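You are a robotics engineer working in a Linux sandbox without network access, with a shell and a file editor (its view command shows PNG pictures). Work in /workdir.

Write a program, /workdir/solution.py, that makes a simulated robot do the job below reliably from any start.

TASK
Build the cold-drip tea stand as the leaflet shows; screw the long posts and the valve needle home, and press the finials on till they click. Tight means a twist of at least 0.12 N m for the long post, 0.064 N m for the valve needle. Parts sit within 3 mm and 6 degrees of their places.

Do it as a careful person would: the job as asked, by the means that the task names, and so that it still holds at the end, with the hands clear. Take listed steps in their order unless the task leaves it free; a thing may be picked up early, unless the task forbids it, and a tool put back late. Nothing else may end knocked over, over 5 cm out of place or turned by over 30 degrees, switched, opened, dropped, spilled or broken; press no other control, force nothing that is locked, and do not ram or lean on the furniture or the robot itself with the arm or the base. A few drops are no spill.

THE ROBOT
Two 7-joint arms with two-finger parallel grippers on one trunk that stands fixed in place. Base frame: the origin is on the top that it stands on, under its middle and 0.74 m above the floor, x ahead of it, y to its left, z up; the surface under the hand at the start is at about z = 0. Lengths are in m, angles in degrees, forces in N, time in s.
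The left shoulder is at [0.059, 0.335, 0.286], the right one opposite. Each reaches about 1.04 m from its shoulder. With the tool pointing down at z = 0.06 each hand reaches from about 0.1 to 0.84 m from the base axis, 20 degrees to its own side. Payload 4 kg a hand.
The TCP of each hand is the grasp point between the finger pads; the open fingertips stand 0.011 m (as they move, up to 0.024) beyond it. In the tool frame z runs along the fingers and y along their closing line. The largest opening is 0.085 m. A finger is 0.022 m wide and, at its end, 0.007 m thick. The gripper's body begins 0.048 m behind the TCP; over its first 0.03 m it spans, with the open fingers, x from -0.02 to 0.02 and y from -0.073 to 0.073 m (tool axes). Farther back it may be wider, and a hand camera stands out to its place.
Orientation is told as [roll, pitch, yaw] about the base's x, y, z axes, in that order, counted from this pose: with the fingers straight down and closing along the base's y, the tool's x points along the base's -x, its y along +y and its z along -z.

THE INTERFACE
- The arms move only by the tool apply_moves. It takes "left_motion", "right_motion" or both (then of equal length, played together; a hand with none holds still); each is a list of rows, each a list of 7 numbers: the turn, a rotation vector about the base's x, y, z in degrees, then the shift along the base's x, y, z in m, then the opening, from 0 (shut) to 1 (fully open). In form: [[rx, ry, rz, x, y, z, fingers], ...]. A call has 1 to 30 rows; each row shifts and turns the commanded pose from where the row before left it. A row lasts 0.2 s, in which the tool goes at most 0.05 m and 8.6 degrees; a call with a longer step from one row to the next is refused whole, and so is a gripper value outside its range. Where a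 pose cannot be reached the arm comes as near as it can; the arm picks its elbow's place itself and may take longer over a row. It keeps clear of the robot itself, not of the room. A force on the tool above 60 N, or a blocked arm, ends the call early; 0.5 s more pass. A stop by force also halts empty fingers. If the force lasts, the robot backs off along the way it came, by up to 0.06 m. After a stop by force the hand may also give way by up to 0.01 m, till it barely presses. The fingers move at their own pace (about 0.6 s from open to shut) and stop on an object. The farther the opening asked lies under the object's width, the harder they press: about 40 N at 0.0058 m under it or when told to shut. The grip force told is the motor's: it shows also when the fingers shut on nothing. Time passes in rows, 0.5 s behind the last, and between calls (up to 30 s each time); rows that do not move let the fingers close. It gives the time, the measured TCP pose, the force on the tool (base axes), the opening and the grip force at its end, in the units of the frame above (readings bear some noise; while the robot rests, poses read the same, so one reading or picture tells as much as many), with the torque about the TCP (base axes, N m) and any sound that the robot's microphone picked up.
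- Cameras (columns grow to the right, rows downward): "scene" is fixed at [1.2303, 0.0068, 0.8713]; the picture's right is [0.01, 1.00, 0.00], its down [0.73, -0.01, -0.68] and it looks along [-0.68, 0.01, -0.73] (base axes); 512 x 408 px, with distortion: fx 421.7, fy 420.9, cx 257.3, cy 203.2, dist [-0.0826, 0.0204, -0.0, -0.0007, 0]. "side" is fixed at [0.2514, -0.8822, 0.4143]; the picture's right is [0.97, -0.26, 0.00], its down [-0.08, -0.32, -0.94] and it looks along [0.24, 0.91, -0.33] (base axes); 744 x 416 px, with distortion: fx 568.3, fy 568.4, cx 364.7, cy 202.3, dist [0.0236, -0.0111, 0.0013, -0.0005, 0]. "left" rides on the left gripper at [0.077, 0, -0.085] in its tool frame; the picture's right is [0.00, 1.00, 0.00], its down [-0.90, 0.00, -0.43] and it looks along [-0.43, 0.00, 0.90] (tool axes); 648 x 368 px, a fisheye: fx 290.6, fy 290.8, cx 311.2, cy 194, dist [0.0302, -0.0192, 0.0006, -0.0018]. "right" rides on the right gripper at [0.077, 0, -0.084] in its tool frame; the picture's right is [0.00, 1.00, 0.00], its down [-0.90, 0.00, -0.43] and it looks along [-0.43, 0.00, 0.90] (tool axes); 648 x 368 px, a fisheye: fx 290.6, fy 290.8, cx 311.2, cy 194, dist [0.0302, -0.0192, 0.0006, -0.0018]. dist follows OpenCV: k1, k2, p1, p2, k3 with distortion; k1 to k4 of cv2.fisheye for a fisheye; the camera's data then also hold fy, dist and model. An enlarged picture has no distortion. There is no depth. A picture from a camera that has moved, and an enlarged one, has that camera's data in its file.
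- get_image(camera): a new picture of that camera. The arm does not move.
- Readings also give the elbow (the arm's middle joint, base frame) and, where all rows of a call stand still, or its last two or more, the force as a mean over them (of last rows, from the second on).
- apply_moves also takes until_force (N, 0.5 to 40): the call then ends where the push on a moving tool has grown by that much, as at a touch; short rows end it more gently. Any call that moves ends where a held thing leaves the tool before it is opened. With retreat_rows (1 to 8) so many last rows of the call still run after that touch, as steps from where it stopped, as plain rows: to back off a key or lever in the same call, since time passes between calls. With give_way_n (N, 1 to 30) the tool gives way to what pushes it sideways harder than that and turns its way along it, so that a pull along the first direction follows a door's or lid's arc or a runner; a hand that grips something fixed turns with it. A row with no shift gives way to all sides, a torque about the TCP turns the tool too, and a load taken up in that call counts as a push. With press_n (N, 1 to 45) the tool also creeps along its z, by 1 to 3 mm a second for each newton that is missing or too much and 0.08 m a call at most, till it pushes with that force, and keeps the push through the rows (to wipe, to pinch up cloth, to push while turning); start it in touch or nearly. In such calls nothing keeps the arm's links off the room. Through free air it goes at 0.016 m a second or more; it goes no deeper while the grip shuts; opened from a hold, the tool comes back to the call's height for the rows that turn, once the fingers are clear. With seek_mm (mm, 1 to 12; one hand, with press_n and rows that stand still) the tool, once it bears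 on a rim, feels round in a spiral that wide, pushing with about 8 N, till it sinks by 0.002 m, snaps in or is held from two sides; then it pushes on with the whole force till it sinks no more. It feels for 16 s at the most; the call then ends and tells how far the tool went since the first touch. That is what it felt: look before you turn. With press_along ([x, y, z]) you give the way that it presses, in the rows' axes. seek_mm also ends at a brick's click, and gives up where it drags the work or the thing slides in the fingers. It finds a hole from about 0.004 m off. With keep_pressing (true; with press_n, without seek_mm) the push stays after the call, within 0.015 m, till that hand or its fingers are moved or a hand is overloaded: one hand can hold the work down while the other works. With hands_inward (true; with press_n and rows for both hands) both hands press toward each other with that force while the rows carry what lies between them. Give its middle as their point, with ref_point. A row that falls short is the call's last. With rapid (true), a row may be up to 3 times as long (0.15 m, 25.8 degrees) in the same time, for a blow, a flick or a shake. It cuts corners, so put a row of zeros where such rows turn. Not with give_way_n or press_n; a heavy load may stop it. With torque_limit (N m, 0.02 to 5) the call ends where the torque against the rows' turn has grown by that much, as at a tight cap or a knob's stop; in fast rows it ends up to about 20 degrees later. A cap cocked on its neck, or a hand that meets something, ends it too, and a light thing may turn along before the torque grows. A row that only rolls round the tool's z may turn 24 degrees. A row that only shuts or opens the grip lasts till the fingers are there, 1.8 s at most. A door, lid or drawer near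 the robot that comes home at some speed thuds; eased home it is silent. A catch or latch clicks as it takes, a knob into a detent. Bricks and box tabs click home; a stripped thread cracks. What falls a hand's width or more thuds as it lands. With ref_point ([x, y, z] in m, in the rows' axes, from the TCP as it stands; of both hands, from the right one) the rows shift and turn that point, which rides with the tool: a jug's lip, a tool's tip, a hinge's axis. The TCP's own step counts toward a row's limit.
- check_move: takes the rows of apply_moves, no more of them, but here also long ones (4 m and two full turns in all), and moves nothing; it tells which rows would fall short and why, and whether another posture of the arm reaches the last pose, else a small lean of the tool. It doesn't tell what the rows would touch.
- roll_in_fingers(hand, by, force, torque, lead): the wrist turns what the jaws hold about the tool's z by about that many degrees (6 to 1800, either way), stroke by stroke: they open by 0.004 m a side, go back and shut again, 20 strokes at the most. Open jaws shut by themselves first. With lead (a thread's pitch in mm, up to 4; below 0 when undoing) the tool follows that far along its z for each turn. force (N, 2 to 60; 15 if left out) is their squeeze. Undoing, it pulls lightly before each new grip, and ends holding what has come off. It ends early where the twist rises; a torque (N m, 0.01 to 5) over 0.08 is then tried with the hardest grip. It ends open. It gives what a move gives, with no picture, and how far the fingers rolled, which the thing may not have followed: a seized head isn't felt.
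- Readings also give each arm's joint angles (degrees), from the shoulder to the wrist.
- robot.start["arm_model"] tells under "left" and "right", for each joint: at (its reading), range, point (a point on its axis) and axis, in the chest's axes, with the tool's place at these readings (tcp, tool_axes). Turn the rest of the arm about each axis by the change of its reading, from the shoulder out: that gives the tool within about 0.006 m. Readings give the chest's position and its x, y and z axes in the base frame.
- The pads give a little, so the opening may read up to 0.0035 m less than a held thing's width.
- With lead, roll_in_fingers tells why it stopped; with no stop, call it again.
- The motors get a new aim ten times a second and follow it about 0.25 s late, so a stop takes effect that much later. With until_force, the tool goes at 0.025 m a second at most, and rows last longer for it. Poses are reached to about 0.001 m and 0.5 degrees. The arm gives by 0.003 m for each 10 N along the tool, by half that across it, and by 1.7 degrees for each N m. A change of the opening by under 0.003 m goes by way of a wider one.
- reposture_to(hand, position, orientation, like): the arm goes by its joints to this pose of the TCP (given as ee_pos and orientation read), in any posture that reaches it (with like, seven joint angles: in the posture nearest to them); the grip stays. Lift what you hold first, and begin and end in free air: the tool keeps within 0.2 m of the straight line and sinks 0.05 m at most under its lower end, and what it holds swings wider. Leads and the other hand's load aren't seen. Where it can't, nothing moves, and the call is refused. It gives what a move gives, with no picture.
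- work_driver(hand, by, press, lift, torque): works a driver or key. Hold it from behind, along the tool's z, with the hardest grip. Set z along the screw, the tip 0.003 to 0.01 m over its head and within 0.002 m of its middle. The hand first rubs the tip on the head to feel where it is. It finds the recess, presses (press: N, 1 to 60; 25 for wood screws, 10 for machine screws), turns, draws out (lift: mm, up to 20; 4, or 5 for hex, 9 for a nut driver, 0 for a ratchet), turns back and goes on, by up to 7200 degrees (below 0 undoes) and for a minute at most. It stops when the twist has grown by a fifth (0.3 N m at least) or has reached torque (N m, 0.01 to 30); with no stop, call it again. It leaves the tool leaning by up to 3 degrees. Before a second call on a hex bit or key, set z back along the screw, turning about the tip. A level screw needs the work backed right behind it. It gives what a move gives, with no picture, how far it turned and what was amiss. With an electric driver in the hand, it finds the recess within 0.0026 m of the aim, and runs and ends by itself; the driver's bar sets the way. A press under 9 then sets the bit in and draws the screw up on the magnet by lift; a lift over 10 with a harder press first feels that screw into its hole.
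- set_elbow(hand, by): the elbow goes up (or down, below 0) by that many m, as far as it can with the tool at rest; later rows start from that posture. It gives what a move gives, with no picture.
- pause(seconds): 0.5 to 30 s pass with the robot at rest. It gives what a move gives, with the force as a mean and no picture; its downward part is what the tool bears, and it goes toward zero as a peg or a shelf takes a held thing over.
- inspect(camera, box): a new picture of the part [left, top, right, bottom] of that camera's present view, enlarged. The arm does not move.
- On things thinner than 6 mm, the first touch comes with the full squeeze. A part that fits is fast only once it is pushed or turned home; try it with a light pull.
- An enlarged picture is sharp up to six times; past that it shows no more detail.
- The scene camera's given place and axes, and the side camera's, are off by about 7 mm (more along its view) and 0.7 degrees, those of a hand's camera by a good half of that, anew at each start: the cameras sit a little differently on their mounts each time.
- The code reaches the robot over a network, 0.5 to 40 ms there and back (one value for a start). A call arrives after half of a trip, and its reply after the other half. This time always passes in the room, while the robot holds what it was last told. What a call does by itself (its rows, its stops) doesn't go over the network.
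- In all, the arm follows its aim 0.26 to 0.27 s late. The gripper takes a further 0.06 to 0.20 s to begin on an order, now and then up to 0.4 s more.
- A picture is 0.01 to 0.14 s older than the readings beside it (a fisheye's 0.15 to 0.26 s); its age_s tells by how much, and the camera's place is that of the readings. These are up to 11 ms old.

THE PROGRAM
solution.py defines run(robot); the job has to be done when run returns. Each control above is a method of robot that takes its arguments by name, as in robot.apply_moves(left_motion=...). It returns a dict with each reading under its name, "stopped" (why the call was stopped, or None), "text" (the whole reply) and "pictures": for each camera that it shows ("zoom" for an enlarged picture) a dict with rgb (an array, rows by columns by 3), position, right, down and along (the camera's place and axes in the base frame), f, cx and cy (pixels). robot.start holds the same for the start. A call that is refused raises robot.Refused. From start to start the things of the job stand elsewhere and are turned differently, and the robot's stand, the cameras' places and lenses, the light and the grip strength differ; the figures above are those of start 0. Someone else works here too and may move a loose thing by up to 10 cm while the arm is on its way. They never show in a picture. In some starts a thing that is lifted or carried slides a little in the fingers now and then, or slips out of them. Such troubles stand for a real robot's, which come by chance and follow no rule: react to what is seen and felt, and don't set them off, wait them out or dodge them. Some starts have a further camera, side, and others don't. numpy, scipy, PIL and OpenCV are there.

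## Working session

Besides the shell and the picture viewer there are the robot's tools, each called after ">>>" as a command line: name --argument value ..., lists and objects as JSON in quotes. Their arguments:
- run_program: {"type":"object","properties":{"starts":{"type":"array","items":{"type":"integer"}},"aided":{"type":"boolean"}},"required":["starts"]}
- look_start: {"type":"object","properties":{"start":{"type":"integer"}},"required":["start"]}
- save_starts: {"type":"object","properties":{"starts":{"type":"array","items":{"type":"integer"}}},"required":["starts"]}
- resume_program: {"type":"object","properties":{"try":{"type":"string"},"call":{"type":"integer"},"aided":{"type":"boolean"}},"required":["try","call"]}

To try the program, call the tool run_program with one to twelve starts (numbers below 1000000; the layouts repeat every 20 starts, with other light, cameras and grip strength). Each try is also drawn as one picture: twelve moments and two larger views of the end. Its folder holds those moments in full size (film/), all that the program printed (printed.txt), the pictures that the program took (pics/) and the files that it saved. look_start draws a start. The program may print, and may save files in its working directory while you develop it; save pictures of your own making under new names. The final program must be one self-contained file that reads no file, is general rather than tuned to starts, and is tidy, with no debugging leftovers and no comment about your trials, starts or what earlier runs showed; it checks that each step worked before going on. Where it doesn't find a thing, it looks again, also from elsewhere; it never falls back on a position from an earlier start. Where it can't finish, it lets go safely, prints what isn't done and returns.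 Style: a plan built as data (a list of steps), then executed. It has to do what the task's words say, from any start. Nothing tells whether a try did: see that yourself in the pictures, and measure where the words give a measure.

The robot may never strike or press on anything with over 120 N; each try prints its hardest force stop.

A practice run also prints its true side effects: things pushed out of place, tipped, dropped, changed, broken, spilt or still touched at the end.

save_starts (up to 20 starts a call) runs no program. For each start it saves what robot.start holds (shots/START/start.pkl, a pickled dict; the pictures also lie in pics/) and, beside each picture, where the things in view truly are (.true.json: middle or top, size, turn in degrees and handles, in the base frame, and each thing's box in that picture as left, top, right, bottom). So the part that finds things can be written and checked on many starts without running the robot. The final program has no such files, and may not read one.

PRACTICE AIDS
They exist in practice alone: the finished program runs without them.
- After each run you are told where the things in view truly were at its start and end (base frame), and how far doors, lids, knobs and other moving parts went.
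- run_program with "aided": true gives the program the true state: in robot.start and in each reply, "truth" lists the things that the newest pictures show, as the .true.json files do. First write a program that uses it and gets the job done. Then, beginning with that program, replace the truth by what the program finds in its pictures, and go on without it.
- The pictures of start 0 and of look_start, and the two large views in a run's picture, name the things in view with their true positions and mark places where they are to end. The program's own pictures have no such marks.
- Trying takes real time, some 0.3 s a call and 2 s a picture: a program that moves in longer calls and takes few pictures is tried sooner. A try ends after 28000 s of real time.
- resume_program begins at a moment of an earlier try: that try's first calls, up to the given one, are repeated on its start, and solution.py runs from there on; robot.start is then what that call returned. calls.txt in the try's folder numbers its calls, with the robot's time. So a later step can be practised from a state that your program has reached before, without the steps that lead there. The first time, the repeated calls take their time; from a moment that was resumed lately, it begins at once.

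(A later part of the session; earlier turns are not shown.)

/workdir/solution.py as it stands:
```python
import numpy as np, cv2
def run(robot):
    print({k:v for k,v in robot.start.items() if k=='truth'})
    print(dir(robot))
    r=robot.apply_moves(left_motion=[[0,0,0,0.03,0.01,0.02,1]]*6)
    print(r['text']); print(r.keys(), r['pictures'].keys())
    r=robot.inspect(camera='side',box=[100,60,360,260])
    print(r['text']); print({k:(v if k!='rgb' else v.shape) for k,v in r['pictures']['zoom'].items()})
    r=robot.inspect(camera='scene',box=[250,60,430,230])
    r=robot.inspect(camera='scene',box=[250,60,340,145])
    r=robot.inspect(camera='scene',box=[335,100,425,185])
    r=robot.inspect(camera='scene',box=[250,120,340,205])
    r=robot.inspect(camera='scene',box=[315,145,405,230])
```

>>> run_program --starts '[0]' --aided true

```text
start 0: the program ran to its end; ended at 3 s after 7 calls; force stops 0; side effects: none; picture: runs/002_start0/film.png
truly, at the start (base frame, m): stand plinth middle [0.484, 0.053, 0.024], turned 45.0 degrees; cork coaster middle [0.803, 0.095, 0.016], turned 104.0 degrees; white beaker middle [0.549, -0.103, 0.042], turned 164.0 degrees; stand shelf middle [0.371, -0.18, 0.025], turned 45.0 degrees; short post middle [0.173, -0.102, 0.054], turned 109.0 degrees; stand shelf middle [0.433, -0.243, 0.025], turned 45.0 degrees; short post middle [0.419, 0.131, 0.054], turned 158.0 degrees; green dripper middle [0.555, 0.209, 0.035], turned 45.0 degrees; leaf strainer middle [0.795, 0.308, 0.023], turned 106.0 degrees; red spreader middle [0.673, 0.055, 0.022], turned -132.0 degrees; water tank middle [0.658, 0.209, 0.048], turned -144.0 degrees; tank lid middle [0.724, 0.386, 0.008], turned 56.0 degrees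; long post middle [0.202, -0.131, 0.07], turned 45.0 degrees; brass finial middle [0.132, -0.158, 0.01], turned 173.0 degrees; long post middle [0.251, -0.081, 0.07], turned 45.0 degrees; brass finial middle [0.256, -0.181, 0.02], turned -144.0 degrees
truly, at the end (base frame, m): stand plinth middle [0.484, 0.053, 0.024], turned 45.0 degrees; cork coaster middle [0.803, 0.095, 0.016], turned 104.0 degrees; white beaker middle [0.549, -0.103, 0.042], turned 164.0 degrees; stand shelf middle [0.371, -0.18, 0.025], turned 45.0 degrees; short post middle [0.173, -0.102, 0.054], turned 109.0 degrees; stand shelf middle [0.433, -0.243, 0.025], turned 45.0 degrees; short post middle [0.419, 0.131, 0.054], turned 158.0 degrees; green dripper middle [0.555, 0.209, 0.035], turned 45.0 degrees; leaf strainer middle [0.795, 0.308, 0.023], turned 106.0 degrees; red spreader middle [0.673, 0.055, 0.022], turned -132.0 degrees; water tank middle [0.658, 0.209, 0.048], turned -144.0 degrees; tank lid middle [0.724, 0.386, 0.008], turned 56.0 degrees; long post middle [0.202, -0.131, 0.07], turned 45.0 degrees; brass finial middle [0.132, -0.158, 0.01], turned 173.0 degrees; long post middle [0.251, -0.081, 0.07], turned 45.0 degrees; brass finial middle [0.256, -0.181, 0.02], turned -144.0 degrees
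t', 'centre': [0.202, -0.131, 0.07], 'size': [0.022, 0.022, 0.12], 'yaw': 45.0, 'tilt': 0, 'foot_top_z': [0.01, 0.13]}, {'name': 'brass finial', 'centre': [0.132, -0.158, 0.01], 'size': [0.022, 0.022, 0.02], 'yaw': 173.0, 'tilt': 0, 'foot_top_z': [0.0, 0.02]}, {'name': 'long post', 'centre': [0.251, -0.081, 0.07], 'size': [0.022, 0.022, 0.12], 'yaw': 45.0, 'tilt': 0, 'foot_top_z': [0.01, 0.13]}, {'name': 'brass finial', 'centre': [0.256, -0.181, 0.02], 'size': [0.022, 0.022, 0.02], 'yaw': -144.0, 'tilt': 0, 'foot_top_z': [0.01, 0.03]}]}
['Refused', '__class__', '__delattr__', '__dict__', '__dir__', '__doc__', '__eq__', '__firstlineno__', '__format__', '__ge__', '__getattr__', '__getattribute__', '__getstate__', '__gt__', '__hash__', '__init__', '__init_subclass__', '__le__', '__lt__', '__module__', '__ne__', '__new__', '__reduce__', '__reduce_ex__', '__repr__', '__setattr__', '__sizeof__', '__static_attributes__', '__str__', '__subclasshook__', '__weakref__', '_answer', '_n', 'start']
clock: 3.2
left_ee_pos: [0.596, 0.2522, 0.4511]
left_orientation: [-0.2, 0.0, 0.0]
left_force: [1.2, -0.4, -0.5]
left_torque: [0.05, 0.01, 0.0]
left_grip_width: 0.085
left_gripper_force: 0.1
left_joint angles: [8.1, 38.7, 0.4, 23.4, -0.5, 117.8, 172.0]
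left_elbow: [0.3192, 0.2985, 0.6129]
right_ee_pos: [0.4288, -0.1668, 0.2895]
right_orientation: [0.0, 0.0, 0.0]
right_force: [0.3, 0.5, 0.2]
right_torque: [-0.05, 0.01, 0.01]
right_grip_width: 0.0853
right_gripper_force: 0.0
right_joint angles: [-3.9, 17.9, -37.0, 92.4, 11.1, 73.5, 145.0]
right_elbow: [0.1848, -0.345, 0.6857]
left joints allow a turn about the tool's z of: [0.0, -350.0]
chest position: [-0.0001, 0.0001, 0.2857]
chest axes: [[1.0, 0.0, 0.0], [0.0, 1.0, 0.0], [0.0, 0.0, 1.0]]
dict_keys(['stopped', 'text', 'clock', 'left_ee_pos', 'left_orientation', 'left_force', 'left_torque', 'left_grip_width', 'left_gripper_force', 'left_joint angles', 'left_elbow', 'right_ee_pos', 'right_orientation', 'right_force', 'right_torque', 'right_grip_width', 'right_gripper_force', 'right_joint angles', 'right_elbow', "left joints allow a turn about the tool's z of", 'chest position', 'chest axes', 'truth', 'pictures']) dict_keys([])
2.09 times; it has an f, cx and cy of its own
{'position': array([ 0.2514, -0.8822,  0.4143]), 'right': array([ 0.9663, -0.2576,  0.    ]), 'down': array([-0.0849, -0.3184, -0.9442]), 'along': array([ 0.2432,  0.9123, -0.3295]), 'f': 1185.3, 'cx': 651.5, 'cy': 296.5, 'age_s': 0.107, 'rgb': (417, 744, 3)}
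```

```bash
cd /workdir; ls -R runs/002_start0; cat runs/002_start0/calls.txt
```

```text
runs/002_start0:
calls.txt
film
film.png
pics
printed.txt
solution.py

runs/002_start0/film:
00_0s.png
01_0s.png
02_0s.png
03_0s.png
04_0s.png
05_0s.png
06_3s.png
07_3s.png
08_3s.png
09_3s.png
10_3s.png
11_3s.png

runs/002_start0/pics:
000_left.json
000_left.png
000_right.json
000_right.png
000_scene.json
000_scene.png
000_side.json
000_side.png
002_zoom.json
002_zoom.png
003_zoom.json
003_zoom.png
004_zoom.json
004_zoom.png
005_zoom.json
005_zoom.png
006_zoom.json
006_zoom.png
007_zoom.json
007_zoom.png
1 3.2 s apply_moves
2 3.2 s inspect
3 3.2 s inspect
4 3.3 s inspect
5 3.3 s inspect
6 3.3 s inspect
7 3.4 s inspect
```

View /workdir/runs/002_start0/pics/003_zoom.png

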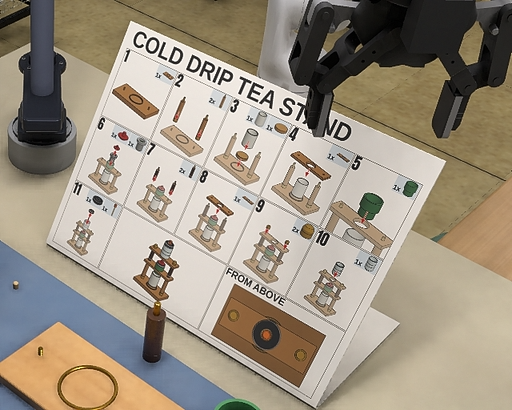

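View /workdir/runs/002_start0/pics/004_zoom.png

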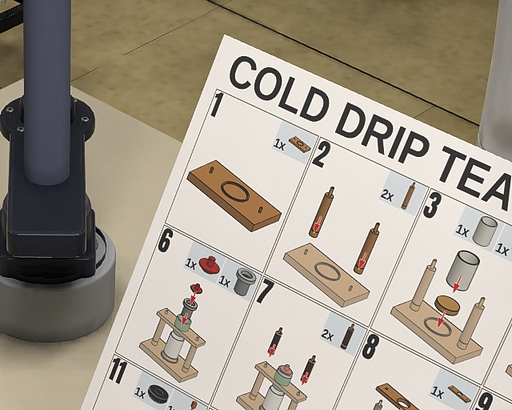

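```bash
cd /workdir; mkdir -p dev; cat > dev/base.py <<'E'
import numpy as np, cv2
from scipy.spatial.transform import Rotation as Rot
R0=np.diag([-1.,1.,-1.])
def ori(rpy): return Rot.from_euler('xyz',rpy,degrees=True).as_matrix()@R0
def rz(a): return Rot.from_euler('z',a,degrees=True).as_matrix()
def rv(v): return Rot.from_rotvec(v,degrees=True).as_matrix()
def project(cam,P):
    P=np.atleast_2d(P)-cam['position']
    x,y,z=P@cam['right'],P@cam['down'],P@cam['along']
    m=cam.get('model'); d=cam.get('dist')
    if m=='fisheye':
        r=np.hypot(x,y)+1e-12; t=np.arctan2(r,z); td=t*(1+d[0]*t**2+d[1]*t**4+d[2]*t**6+d[3]*t**8)
        u,v=x/r*td,y/r*td
    else:
        u,v=x/z,y/z
        if m=='radial':
            r2=u*u+v*v;k=1+d[0]*r2+d[1]*r2**2+d[4]*r2**3
            u,v=u*k+2*d[2]*u*v+d[3]*(r2+2*u*u),v*k+d[2]*(r2+2*v*v)+2*d[3]*u*v
    return np.stack([cam['f']*u+cam['cx'],cam.get('fy',cam['f'])*v+cam['cy']],-1)
class Bot:
    def __init__(s,robot):
        s.r=robot; s.last=robot.start
        s.p={h:np.array(robot.start[h+'_ee_pos']) for h in('left','right')}
        s.R={h:ori(robot.start[h+'_orientation']) for h in('left','right')}
        s.g={h:1. for h in s.p}
    def sync(s,h):
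        s.p[h]=np.array(s.last[h+'_ee_pos']); s.R[h]=ori(s.last[h+'_orientation'])
    def go(s,h,p=None,R=None,g=None,step=0.045,rstep=8,**kw):
        p=s.p[h] if p is None else np.array(p,float); R=s.R[h] if R is None else R
        if g is not None: s.g[h]=g
        d=p-s.p[h]; w=Rot.from_matrix(R@s.R[h].T).as_rotvec(degrees=True)
        n=int(max(1,np.ceil(np.linalg.norm(d)/step),np.ceil(np.linalg.norm(w)/rstep)))
        rows=[[*(w/n),*(d/n),s.g[h]]]*n
        for i in range(0,n,30):
            s.last=s.r.apply_moves(**{h+'_motion':[list(map(float,r)) for r in rows[i:i+30]]},**kw)
            if s.last['stopped']: break
        if s.last['stopped']: print('STOP',s.last['stopped']); s.sync(h)
        else: s.p[h]=p; s.R[h]=R
        return s.last
    def show(s,h,tag=''):
        l=s.last; print(tag,'t',l['clock'],l[h+'_ee_pos'],l[h+'_orientation'],'F',l[h+'_force'],'T',l[h+'_torque'],'w',l[h+'_grip_width'],l[h+'_gripper_force'],'q',l[h+'_joint angles'],'cmd',s.p[h].round(4))
    def pic(s,c): return s.r.get_image(camera=c)['pictures'][c]
    def zoom(s,c,cam,P,half=54,asp=368/648):
        u,v=project(cam,P)[0]
        H,W=cam['rgb'].shape[:2]; hv=half*H/W
        u=np.clip(u,half,W-half); v=np.clip(v,hv,H-hv)
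        return s.r.inspect(camera=c,box=[float(u-half),float(v-hv),float(u+half),float(v+hv)])['pictures']['zoom']
def save(n,im): cv2.imwrite(n,im[:,:,::-1])
E
cat > dev/e1.py <<'E'
def run(robot):
    b=Bot(robot)
    b.go('right',[0.4,-0.35,0.3])
    b.go('left',[0.46,0.07,0.3],rz(135)@R0); b.show('left')
    b.go('left',[0.44,0.09,0.2],rz(135)@rv([0,-25,0])@R0); b.show('left')
    cam=b.pic('left')
    print(b.last['text'])
    for v in (0,90,180):
        for u in (120,250,380):
            z=robot.inspect(camera='left',box=[u,v,u+170,v+96])
    print(z['text']); print({k:(v if k!='rgb' else v.shape) for k,v in z['pictures']['zoom'].items()})
E
cat dev/base.py dev/e1.py > solution.py
```

```text
(no output)
```

>>> run_program --starts '[0]' --aided true

```text
start 0: the program ran to its end; ended at 8 s after 13 calls; force stops 0; side effects: none; picture: runs/003_start0/film.png
truly, at the start (base frame, m): stand plinth middle [0.484, 0.053, 0.024], turned 45.0 degrees; cork coaster middle [0.803, 0.095, 0.016], turned 104.0 degrees; white beaker middle [0.549, -0.103, 0.042], turned 164.0 degrees; stand shelf middle [0.371, -0.18, 0.025], turned 45.0 degrees; short post middle [0.173, -0.102, 0.054], turned 109.0 degrees; stand shelf middle [0.433, -0.243, 0.025], turned 45.0 degrees; short post middle [0.419, 0.131, 0.054], turned 158.0 degrees; green dripper middle [0.555, 0.209, 0.035], turned 45.0 degrees; leaf strainer middle [0.795, 0.308, 0.023], turned 106.0 degrees; red spreader middle [0.673, 0.055, 0.022], turned -132.0 degrees; water tank middle [0.658, 0.209, 0.048], turned -144.0 degrees; tank lid middle [0.724, 0.386, 0.008], turned 56.0 degrees; long post middle [0.202, -0.131, 0.07], turned 45.0 degrees; brass finial middle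 [0.132, -0.158, 0.01], turned 173.0 degrees; long post middle [0.251, -0.081, 0.07], turned 45.0 degrees; brass finial middle [0.256, -0.181, 0.02], turned -144.0 degrees
truly, at the end (base frame, m): stand plinth middle [0.484, 0.053, 0.024], turned 45.0 degrees; cork coaster middle [0.803, 0.095, 0.016], turned 104.0 degrees; white beaker middle [0.549, -0.103, 0.042], turned 164.0 degrees; stand shelf middle [0.371, -0.18, 0.025], turned 45.0 degrees; short post middle [0.173, -0.102, 0.054], turned 109.0 degrees; stand shelf middle [0.433, -0.243, 0.025], turned 45.0 degrees; short post middle [0.419, 0.131, 0.054], turned 158.0 degrees; green dripper middle [0.555, 0.209, 0.035], turned 45.0 degrees; leaf strainer middle [0.795, 0.308, 0.023], turned 106.0 degrees; red spreader middle [0.673, 0.055, 0.022], turned -132.0 degrees; water tank middle [0.658, 0.209, 0.048], turned -144.0 degrees; tank lid middle [0.724, 0.386, 0.008], turned 56.0 degrees; long post middle [0.202, -0.131, 0.07], turned 45.0 degrees; brass finial middle [0.132, -0.158, 0.01], turned 173.0 degrees; long post middle [0.251, -0.081, 0.07], turned 45.0 degrees; brass finial middle [0.256, -0.181, 0.02], turned -144.0 degrees
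 t 5.9 [0.46, 0.0692, 0.2996] [0.0, 0.0, 134.9] F [0.1, 1.2, 0.5] T [-0.01, -0.04, 0.02] w 0.085 0.2 q [25.5, 24.4, -11.8, 77.2, 4.9, 78.9, 7.9] cmd [0.46 0.07 0.3 ]
 t 7.5 [0.4402, 0.0889, 0.1987] [-0.1, -25.1, 135.0] F [-0.2, 0.4, 0.0] T [0.02, -0.03, 0.01] w 0.085 0.0 q [30.6, 43.4, -9.0, 68.4, 9.0, 93.7, 5.1] cmd [0.44 0.09 0.2 ]
clock: 7.5
left_ee_pos: [0.4402, 0.0889, 0.1987]
left_orientation: [-0.1, -25.1, 135.0]
left_force: [-0.2, 0.4, 0.0]
left_torque: [0.02, -0.03, 0.01]
left_grip_width: 0.085
left_gripper_force: 0.0
left_joint angles: [30.6, 43.4, -9.0, 68.4, 9.0, 93.7, 5.1]
left_elbow: [0.3136, 0.1837, 0.5901]
right_ee_pos: [0.3985, -0.3492, 0.2995]
right_orientation: [0.0, 0.0, 0.0]
right_force: [0.6, -0.3, 0.1]
right_torque: [0.01, -0.03, -0.03]
right_grip_width: 0.0853
right_gripper_force: 0.0
right_joint angles: [-45.5, 9.5, -48.6, 101.2, 7.4, 72.7, 175.1]
right_elbow: [0.1017, -0.3827, 0.6999]
left joints allow a turn about the tool's z of: [200.0, -230.0]
chest position: [-0.0001, 0.0001, 0.2857]
chest axes: [[1.0, 0.0, 0.0], [0.0, 1.0, 0.0], [0.0, 0.0, 1.0]]
2.61 times; it has an f, cx and cy of its own
{'position': array([0.515 , 0.0142, 0.2446]), 'right': array([-0.7066, -0.7076,  0.0013]), 'down': array([-0.4497,  0.4504,  0.7712]), 'along': array([-0.5463,  0.5445, -0.6365]), 'f': 757.8, 'cx': -182.6, 'cy': 204.8, 'age_s': 0.244, 'rgb': (648, 648, 3)}
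```

```bash
cd /workdir; ls runs/003_start0/pics; cat > mont.py <<'E'
import sys,cv2,numpy as np
# mont.py out cols width files...
out,cols,w=sys.argv[1],int(sys.argv[2]),int(sys.argv[3]); fs=sys.argv[4:]
ims=[cv2.imread(f) for f in fs]
ims=[cv2.resize(i,(w,int(i.shape[0]*w/i.shape[1])),interpolation=cv2.INTER_AREA) for i in ims]
h=max(i.shape[0] for i in ims)
ims=[np.vstack([i,np.zeros((h-i.shape[0],w,3),np.uint8)]) for i in ims]
for i,f in zip(ims,fs): cv2.putText(i,f.split('/')[-1][:-4],(3,14),0,0.5,(0,255,255),1)
while len(ims)%cols: ims.append(np.zeros_like(ims[0]))
cv2.imwrite(out,np.vstack([np.hstack(ims[k:k+cols]) for k in range(0,len(ims),cols)]))
E
python3 mont.py pics/a.png 4 400 runs/003_start0/pics/004_left.png runs/003_start0/pics/*zoom.png
```

```text
000_left.json
000_left.png
000_right.json
000_right.png
000_scene.json
000_scene.png
000_side.json
000_side.png
005_left.json
005_left.png
006_zoom.json
006_zoom.png
007_zoom.json
007_zoom.png
008_zoom.json
008_zoom.png
009_zoom.json
009_zoom.png
010_zoom.json
010_zoom.png
011_zoom.json
011_zoom.png
012_zoom.json
012_zoom.png
013_zoom.json
013_zoom.png
014_zoom.json
014_zoom.png[ WARN:0@0.005] global loadsave.cpp:275 findDecoder imread_('runs/003_start0/pics/004_left.png'): can't open/read file: check file path/integrity
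Traceback (most recent call last):
  File "/workdir/mont.py", line 5, in <module>
    ims=[cv2.resize(i,(w,int(i.shape[0]*w/i.shape[1])),interpolation=cv2.INTER_AREA) for i in ims]
                             ^^^^^^^
AttributeError: 'NoneType' object has no attribute 'shape'
```

View /workdir/pics/a.png

```text
The path /workdir/pics/a.png does not exist. Please provide a valid path.
```

```bash
cd /workdir; python3 mont.py pics/a.png 4 400 runs/003_start0/pics/005_left.png runs/003_start0/pics/*zoom.png
```

```text
(no output)
```

View /workdir/pics/a.png

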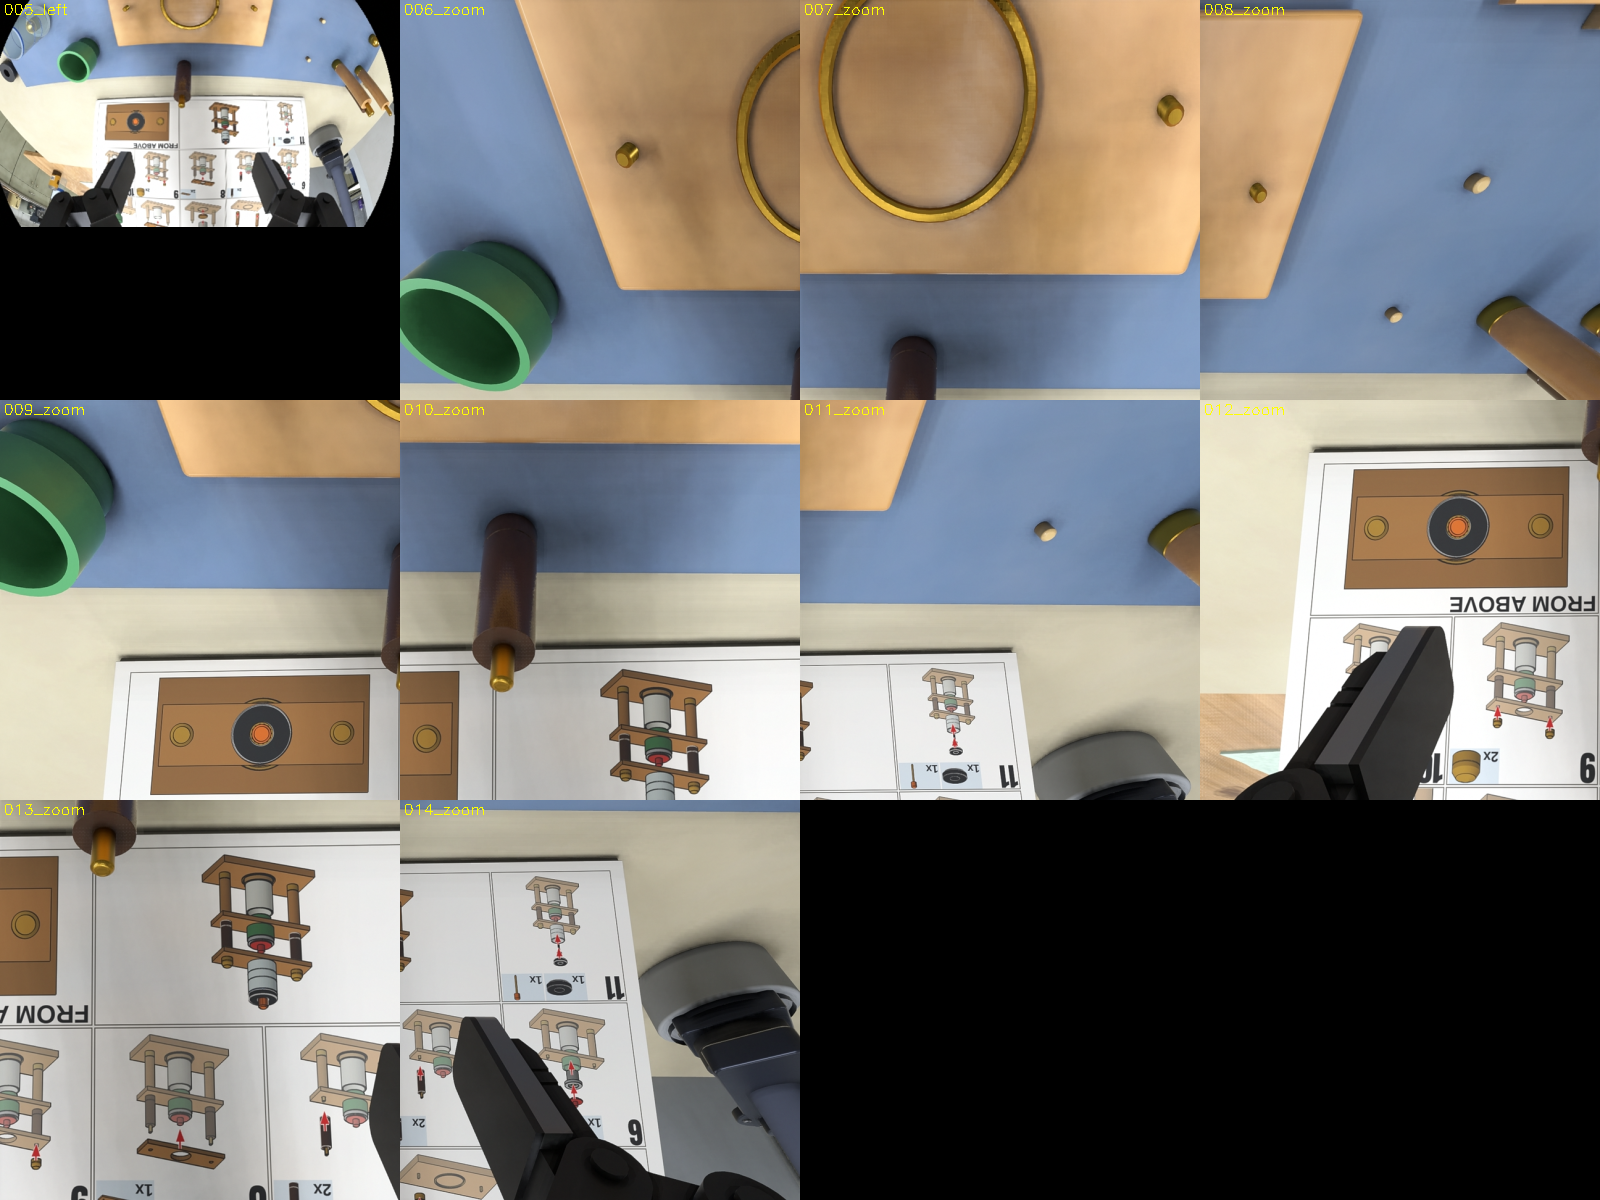

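```bash
cd /workdir; cat > dev/e1.py <<'E'
def run(robot):
    b=Bot(robot)
    b.go('right',[0.4,-0.35,0.3])
    b.go('left',[0.46,0.07,0.3],rz(135)@R0)
    b.go('left',[0.40,0.13,0.31],rz(135)@rv([0,-35,0])@R0); b.show('left')
    cam=b.pic('left')
    for v in (20,100):
        for u in (200,270,340):
            z=robot.inspect(camera='left',box=[u,v,u+100,v+100])
E
cat dev/base.py dev/e1.py > solution.py
```

```text
(no output)
```

>>> run_program --starts '[0]'

```text
start 0: the program ran to its end; ended at 8 s after 10 calls; force stops 0; side effects: none; picture: runs/004_start0/film.png
truly, at the start (base frame, m): stand plinth middle [0.484, 0.053, 0.024], turned 45.0 degrees; cork coaster middle [0.803, 0.095, 0.016], turned 104.0 degrees; white beaker middle [0.549, -0.103, 0.042], turned 164.0 degrees; stand shelf middle [0.371, -0.18, 0.025], turned 45.0 degrees; short post middle [0.173, -0.102, 0.054], turned 109.0 degrees; stand shelf middle [0.433, -0.243, 0.025], turned 45.0 degrees; short post middle [0.419, 0.131, 0.054], turned 158.0 degrees; green dripper middle [0.555, 0.209, 0.035], turned 45.0 degrees; leaf strainer middle [0.795, 0.308, 0.023], turned 106.0 degrees; red spreader middle [0.673, 0.055, 0.022], turned -132.0 degrees; water tank middle [0.658, 0.209, 0.048], turned -144.0 degrees; tank lid middle [0.724, 0.386, 0.008], turned 56.0 degrees; long post middle [0.202, -0.131, 0.07], turned 45.0 degrees; brass finial middle [0.132, -0.158, 0.01], turned 173.0 degrees; long post middle [0.251, -0.081, 0.07], turned 45.0 degrees; brass finial middle [0.256, -0.181, 0.02], turned -144.0 degrees
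truly, at the end (base frame, m): stand plinth middle [0.484, 0.053, 0.024], turned 45.0 degrees; cork coaster middle [0.803, 0.095, 0.016], turned 104.0 degrees; white beaker middle [0.549, -0.103, 0.042], turned 164.0 degrees; stand shelf middle [0.371, -0.18, 0.025], turned 45.0 degrees; short post middle [0.173, -0.102, 0.054], turned 109.0 degrees; stand shelf middle [0.433, -0.243, 0.025], turned 45.0 degrees; short post middle [0.419, 0.131, 0.054], turned 158.0 degrees; green dripper middle [0.555, 0.209, 0.035], turned 45.0 degrees; leaf strainer middle [0.795, 0.308, 0.023], turned 106.0 degrees; red spreader middle [0.673, 0.055, 0.022], turned -132.0 degrees; water tank middle [0.658, 0.209, 0.048], turned -144.0 degrees; tank lid middle [0.724, 0.386, 0.008], turned 56.0 degrees; long post middle [0.202, -0.131, 0.07], turned 45.0 degrees; brass finial middle [0.132, -0.158, 0.01], turned 173.0 degrees; long post middle [0.251, -0.081, 0.07], turned 45.0 degrees; brass finial middle [0.256, -0.181, 0.02], turned -144.0 degrees
 t 7.3 [0.4006, 0.1292, 0.3093] [0.3, -34.7, 134.7] F [-0.3, -0.1, -0.3] T [0.01, 0.02, 0.01] w 0.085 0.0 q [30.3, 38.4, -9.2, 61.8, 9.6, 114.8, 7.2] cmd [0.4  0.13 0.31]
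```

```bash
cd /workdir; ls runs; python3 -c "
import cv2,glob,numpy as np
fs=sorted(glob.glob('runs/004_start0/pics/*zoom.png'))
ims=[cv2.resize(cv2.imread(f),(600,600))[::-1,::-1] for f in fs][::-1]
cv2.imwrite('pics/a.png',np.vstack([np.hstack(ims[:3]),np.hstack(ims[3:])]))
"
```

```text
002_start0
003_start0
004_start0
```

View /workdir/pics/a.png

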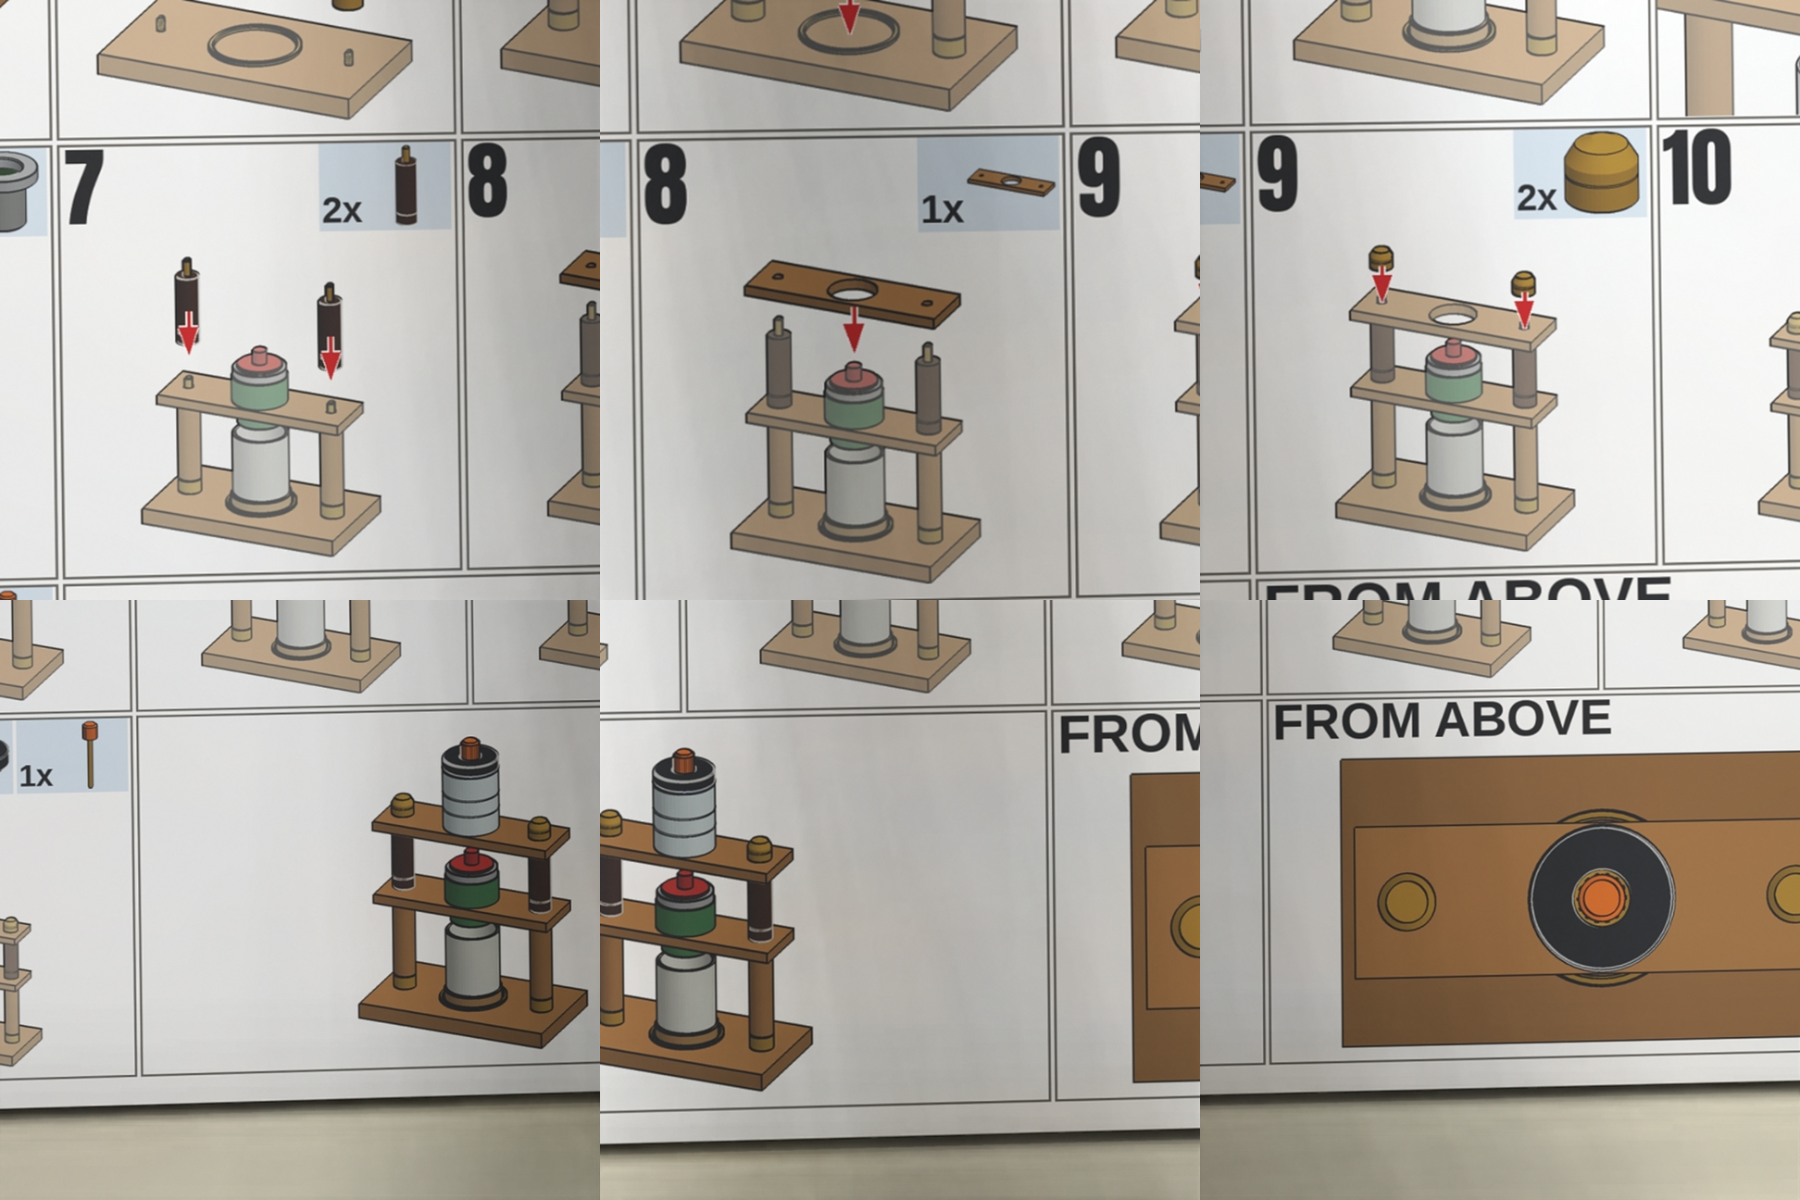

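```bash
cd /workdir; cat > dev/e1.py <<'E'
def sq(b,c,cam,P,half):
    u,v=project(cam,P)[0]
    H,W=cam['rgb'].shape[:2]
    u=np.clip(u,half,W-half); v=np.clip(v,half,H-half)
    return b.r.inspect(camera=c,box=[float(u-half),float(v-half),float(u+half),float(v+half)])['pictures']['zoom']
def run(robot):
    b=Bot(robot)
    b.go('right',[0.4,-0.35,0.3])
    b.go('left',[0.46,0.07,0.33],rz(135)@R0)
    b.go('left',[0.37,0.16,0.37],rz(135)@rv([0,-35,0])@R0); b.show('left')
    cam=b.pic('left')
    for u,v in ((140,100),(220,100),(300,100),(370,100),(140,20),(370,20),(350,0)):
        z=robot.inspect(camera='left',box=[u,v,u+110,v+110])
E
cat dev/base.py dev/e1.py > solution.py
```

```text
(no output)
```

>>> run_program --starts '[0]' --aided true

```text
start 0: the program ran to its end; ended at 9 s after 11 calls; force stops 0; side effects: none; picture: runs/005_start0/film.png
truly, at the start (base frame, m): stand plinth middle [0.484, 0.053, 0.024], turned 45.0 degrees; cork coaster middle [0.803, 0.095, 0.016], turned 104.0 degrees; white beaker middle [0.549, -0.103, 0.042], turned 164.0 degrees; stand shelf middle [0.371, -0.18, 0.025], turned 45.0 degrees; short post middle [0.173, -0.102, 0.054], turned 109.0 degrees; stand shelf middle [0.433, -0.243, 0.025], turned 45.0 degrees; short post middle [0.419, 0.131, 0.054], turned 158.0 degrees; green dripper middle [0.555, 0.209, 0.035], turned 45.0 degrees; leaf strainer middle [0.795, 0.308, 0.023], turned 106.0 degrees; red spreader middle [0.673, 0.055, 0.022], turned -132.0 degrees; water tank middle [0.658, 0.209, 0.048], turned -144.0 degrees; tank lid middle [0.724, 0.386, 0.008], turned 56.0 degrees; long post middle [0.202, -0.131, 0.07], turned 45.0 degrees; brass finial middle [0.132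, -0.158, 0.01], turned 173.0 degrees; long post middle [0.251, -0.081, 0.07], turned 45.0 degrees; brass finial middle [0.256, -0.181, 0.02], turned -144.0 degrees
truly, at the end (base frame, m): stand plinth middle [0.484, 0.053, 0.024], turned 45.0 degrees; cork coaster middle [0.803, 0.095, 0.016], turned 104.0 degrees; white beaker middle [0.549, -0.103, 0.042], turned 164.0 degrees; stand shelf middle [0.371, -0.18, 0.025], turned 45.0 degrees; short post middle [0.173, -0.102, 0.054], turned 109.0 degrees; stand shelf middle [0.433, -0.243, 0.025], turned 45.0 degrees; short post middle [0.419, 0.131, 0.054], turned 158.0 degrees; green dripper middle [0.555, 0.209, 0.035], turned 45.0 degrees; leaf strainer middle [0.795, 0.308, 0.023], turned 106.0 degrees; red spreader middle [0.673, 0.055, 0.022], turned -132.0 degrees; water tank middle [0.658, 0.209, 0.048], turned -144.0 degrees; tank lid middle [0.724, 0.386, 0.008], turned 56.0 degrees; long post middle [0.202, -0.131, 0.07], turned 45.0 degrees; brass finial middle [0.132, -0.158, 0.01], turned 173.0 degrees; long post middle [0.251, -0.081, 0.07], turned 45.0 degrees; brass finial middle [0.256, -0.181, 0.02], turned -144.0 degrees
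 t 9.1 [0.3681, 0.1602, 0.3698] [-0.7, -33.4, 135.4] F [0.3, 0.5, 0.3] T [0.01, 0.0, 0.03] w 0.085 0.0 q [55.2, 31.5, 39.0, 66.8, -3.4, 117.5, 28.6] cmd [0.37 0.16 0.37]
```

```bash
cd /workdir; ls runs; python3 -c "
import cv2,glob,numpy as np
fs=sorted(glob.glob('runs/005_start0/pics/*zoom.png'))
ims=[cv2.resize(cv2.imread(f),(600,600))[::-1,::-1] for f in fs]
ims=[ims[k] for k in (3,2,1,0,5,4)]
cv2.imwrite('pics/a.png',np.vstack([np.hstack(ims[:3]),np.hstack(ims[3:])]))
"
```

```text
002_start0
003_start0
004_start0
005_start0
```

View /workdir/pics/a.png

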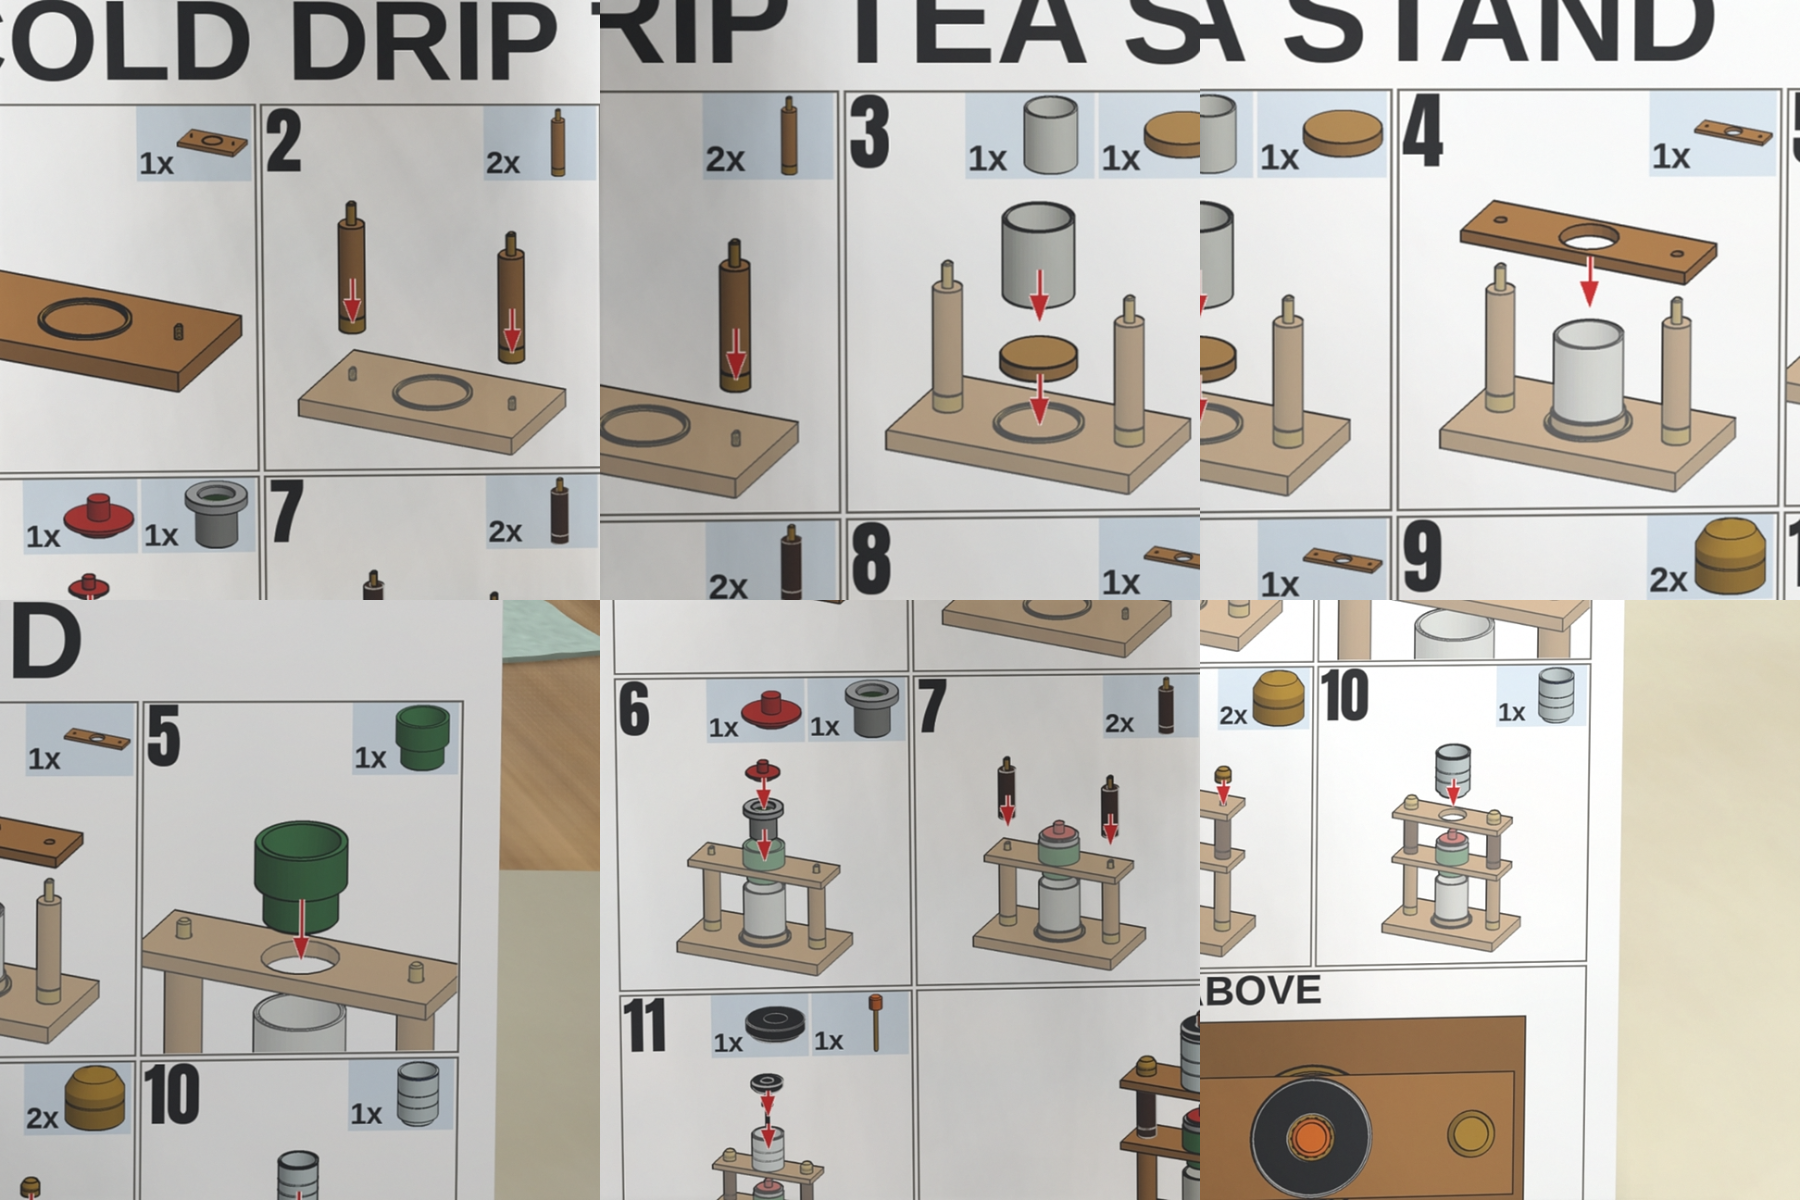

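```bash
cd /workdir; cat >> dev/base.py <<'E'
def sq(b,c,cam,P,half):
    u,v=project(cam,P)[0]
    H,W=cam['rgb'].shape[:2]
    u=np.clip(u,half,W-half); v=np.clip(v,half,H-half)
    return b.r.inspect(camera=c,box=[float(u-half),float(v-half),float(u+half),float(v+half)])['pictures']['zoom']
E
cat > dev/e1.py <<'E'
def run(robot):
    b=Bot(robot)
    b.go('right',[0.4,-0.35,0.3])
    b.go('left',[0.40,0.0,0.33],rz(135)@R0)
    b.go('left',[0.25,0.04,0.2],rz(135)@rv([0,-35,0])@R0); b.show('left')
    cam=b.pic('left')
    z=robot.inspect(camera='left',box=[230,30,400,200])
    b.go('left',[0.40,0.0,0.33],rz(135)@R0)
    b.go('left',[0.50,0.2,0.3],rz(30)@R0)
    # oblique looks at parts
    for name,P,yaw in (('needle',[0.775,0.222,0.05],20),('tank',[0.658,0.209,0.045],60),('strainer',[0.795,0.308,0.02],60),('lid',[0.724,0.386,0.01],40),('spreader',[0.673,0.055,0.02],10),('dripper',[0.555,0.209,0.035],10)):
        P=np.array(P)
        for pitch,dist in ((-25,0.24),):
            R=rz(yaw)@rv([0,pitch,0])@R0
            d=R@np.array([-0.30,0,0.95])
            p=P-d*dist-R@np.array([0.077,0,-0.085])
            b.go('left',p+[0,0,0.02],R); b.show('left',name)
            cam=b.pic('left'); sq(b,'left',cam,P,70)
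E
cat dev/base.py dev/e1.py > solution.py
```

```text
(no output)
```

>>> run_program --starts '[0]' --aided true

```text
start 0: the program ran to its end; ended at 24 s after 25 calls; force stops 0; side effects: none; picture: runs/006_start0/film.png
truly, at the start (base frame, m): stand plinth middle [0.484, 0.053, 0.024], turned 45.0 degrees; cork coaster middle [0.803, 0.095, 0.016], turned 104.0 degrees; white beaker middle [0.549, -0.103, 0.042], turned 164.0 degrees; stand shelf middle [0.371, -0.18, 0.025], turned 45.0 degrees; short post middle [0.173, -0.102, 0.054], turned 109.0 degrees; stand shelf middle [0.433, -0.243, 0.025], turned 45.0 degrees; short post middle [0.419, 0.131, 0.054], turned 158.0 degrees; green dripper middle [0.555, 0.209, 0.035], turned 45.0 degrees; leaf strainer middle [0.795, 0.308, 0.023], turned 106.0 degrees; red spreader middle [0.673, 0.055, 0.022], turned -132.0 degrees; water tank middle [0.658, 0.209, 0.048], turned -144.0 degrees; tank lid middle [0.724, 0.386, 0.008], turned 56.0 degrees; long post middle [0.202, -0.131, 0.07], turned 45.0 degrees; brass finial middle [0.132, -0.158, 0.01], turned 173.0 degrees; long post middle [0.251, -0.081, 0.07], turned 45.0 degrees; brass finial middle [0.256, -0.181, 0.02], turned -144.0 degrees
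truly, at the end (base frame, m): stand plinth middle [0.484, 0.053, 0.024], turned 45.0 degrees; cork coaster middle [0.803, 0.095, 0.016], turned 104.0 degrees; white beaker middle [0.549, -0.103, 0.042], turned 164.0 degrees; stand shelf middle [0.371, -0.18, 0.025], turned 45.0 degrees; short post middle [0.173, -0.102, 0.054], turned 109.0 degrees; stand shelf middle [0.433, -0.243, 0.025], turned 45.0 degrees; short post middle [0.419, 0.131, 0.054], turned 158.0 degrees; green dripper middle [0.555, 0.209, 0.035], turned 45.0 degrees; leaf strainer middle [0.795, 0.308, 0.023], turned 106.0 degrees; red spreader middle [0.673, 0.055, 0.022], turned -132.0 degrees; water tank middle [0.658, 0.209, 0.048], turned -144.0 degrees; tank lid middle [0.724, 0.386, 0.008], turned 56.0 degrees; long post middle [0.202, -0.131, 0.07], turned 45.0 degrees; brass finial middle [0.132, -0.158, 0.01], turned 173.0 degrees; long post middle [0.251, -0.081, 0.07], turned 45.0 degrees; brass finial middle [0.256, -0.181, 0.02], turned -144.0 degrees
 t 7.5 [0.2505, 0.0389, 0.1995] [-0.2, -35.1, 135.1] F [-0.3, -0.1, -0.4] T [0.01, 0.02, 0.01] w 0.085 0.0 q [43.4, 38.9, -16.0, 83.9, 2.1, 92.7, -14.6] cmd [0.25 0.04 0.2 ]
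needle t 14.5 [0.7223, 0.2022, 0.2021] [0.4, -24.7, 19.8] F [-0.2, 0.1, -0.3] T [0.03, 0.05, -0.01] w 0.085 0.0 q [6.0, 43.5, -23.1, 70.3, 39.7, 55.1, 120.0] cmd [0.7225 0.2029 0.2017]
tank t 16.2 [0.6301, 0.161, 0.198] [-0.3, -24.9, 60.2] F [0.0, 0.5, -0.1] T [0.01, 0.03, 0.02] w 0.085 0.0 q [23.3, 43.4, -11.4, 68.8, 34.5, 72.4, 76.3] cmd [0.63   0.1606 0.1967]
strainer t 17.6 [0.7664, 0.2588, 0.1729] [0.2, -24.7, 59.9] F [0.8, -0.1, 0.2] T [0.02, 0.0, 0.04] w 0.085 0.1 q [12.6, 59.0, -10.7, 40.8, 34.2, 77.5, 95.6] cmd [0.767  0.2596 0.1717]
lid t 19.0 [0.681, 0.3498, 0.1634] [-0.4, -25.0, 39.8] F [0.5, 0.0, -0.3] T [-0.03, -0.01, 0.03] w 0.085 0.0 q [-2.4, 39.4, -15.4, 84.7, 40.2, 46.2, 106.3] cmd [0.6812 0.3501 0.1617]
spreader t 21.8 [0.6187, 0.0472, 0.1727] [0.1, -25.1, 9.8] F [0.8, 0.0, -1.3] T [0.0, 0.01, 0.02] w 0.085 0.0 q [21.8, 40.5, -23.4, 82.9, 45.5, 50.2, 104.9] cmd [0.6179 0.0453 0.1717]
dripper t 24.2 [0.5008, 0.1999, 0.1868] [0.1, -25.1, 9.8] F [-0.4, -0.5, -0.7] T [0.03, 0.02, -0.04] w 0.085 0.1 q [6.5, 19.1, -24.5, 116.9, 45.4, 33.5, 105.7] cmd [0.4999 0.1993 0.1867]
```

```bash
cd /workdir; ls runs; python3 -c "
import cv2,glob,numpy as np
fs=sorted(glob.glob('runs/006_start0/pics/*zoom.png'))
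ims=[cv2.resize(cv2.imread(f),(500,500))[::-1,::-1] for f in fs]
ims.append(ims[0]*0)
cv2.imwrite('pics/a.png',np.vstack([np.hstack(ims[:4]),np.hstack(ims[4:])]))
"
```

```text
002_start0
003_start0
004_start0
005_start0
006_start0
```

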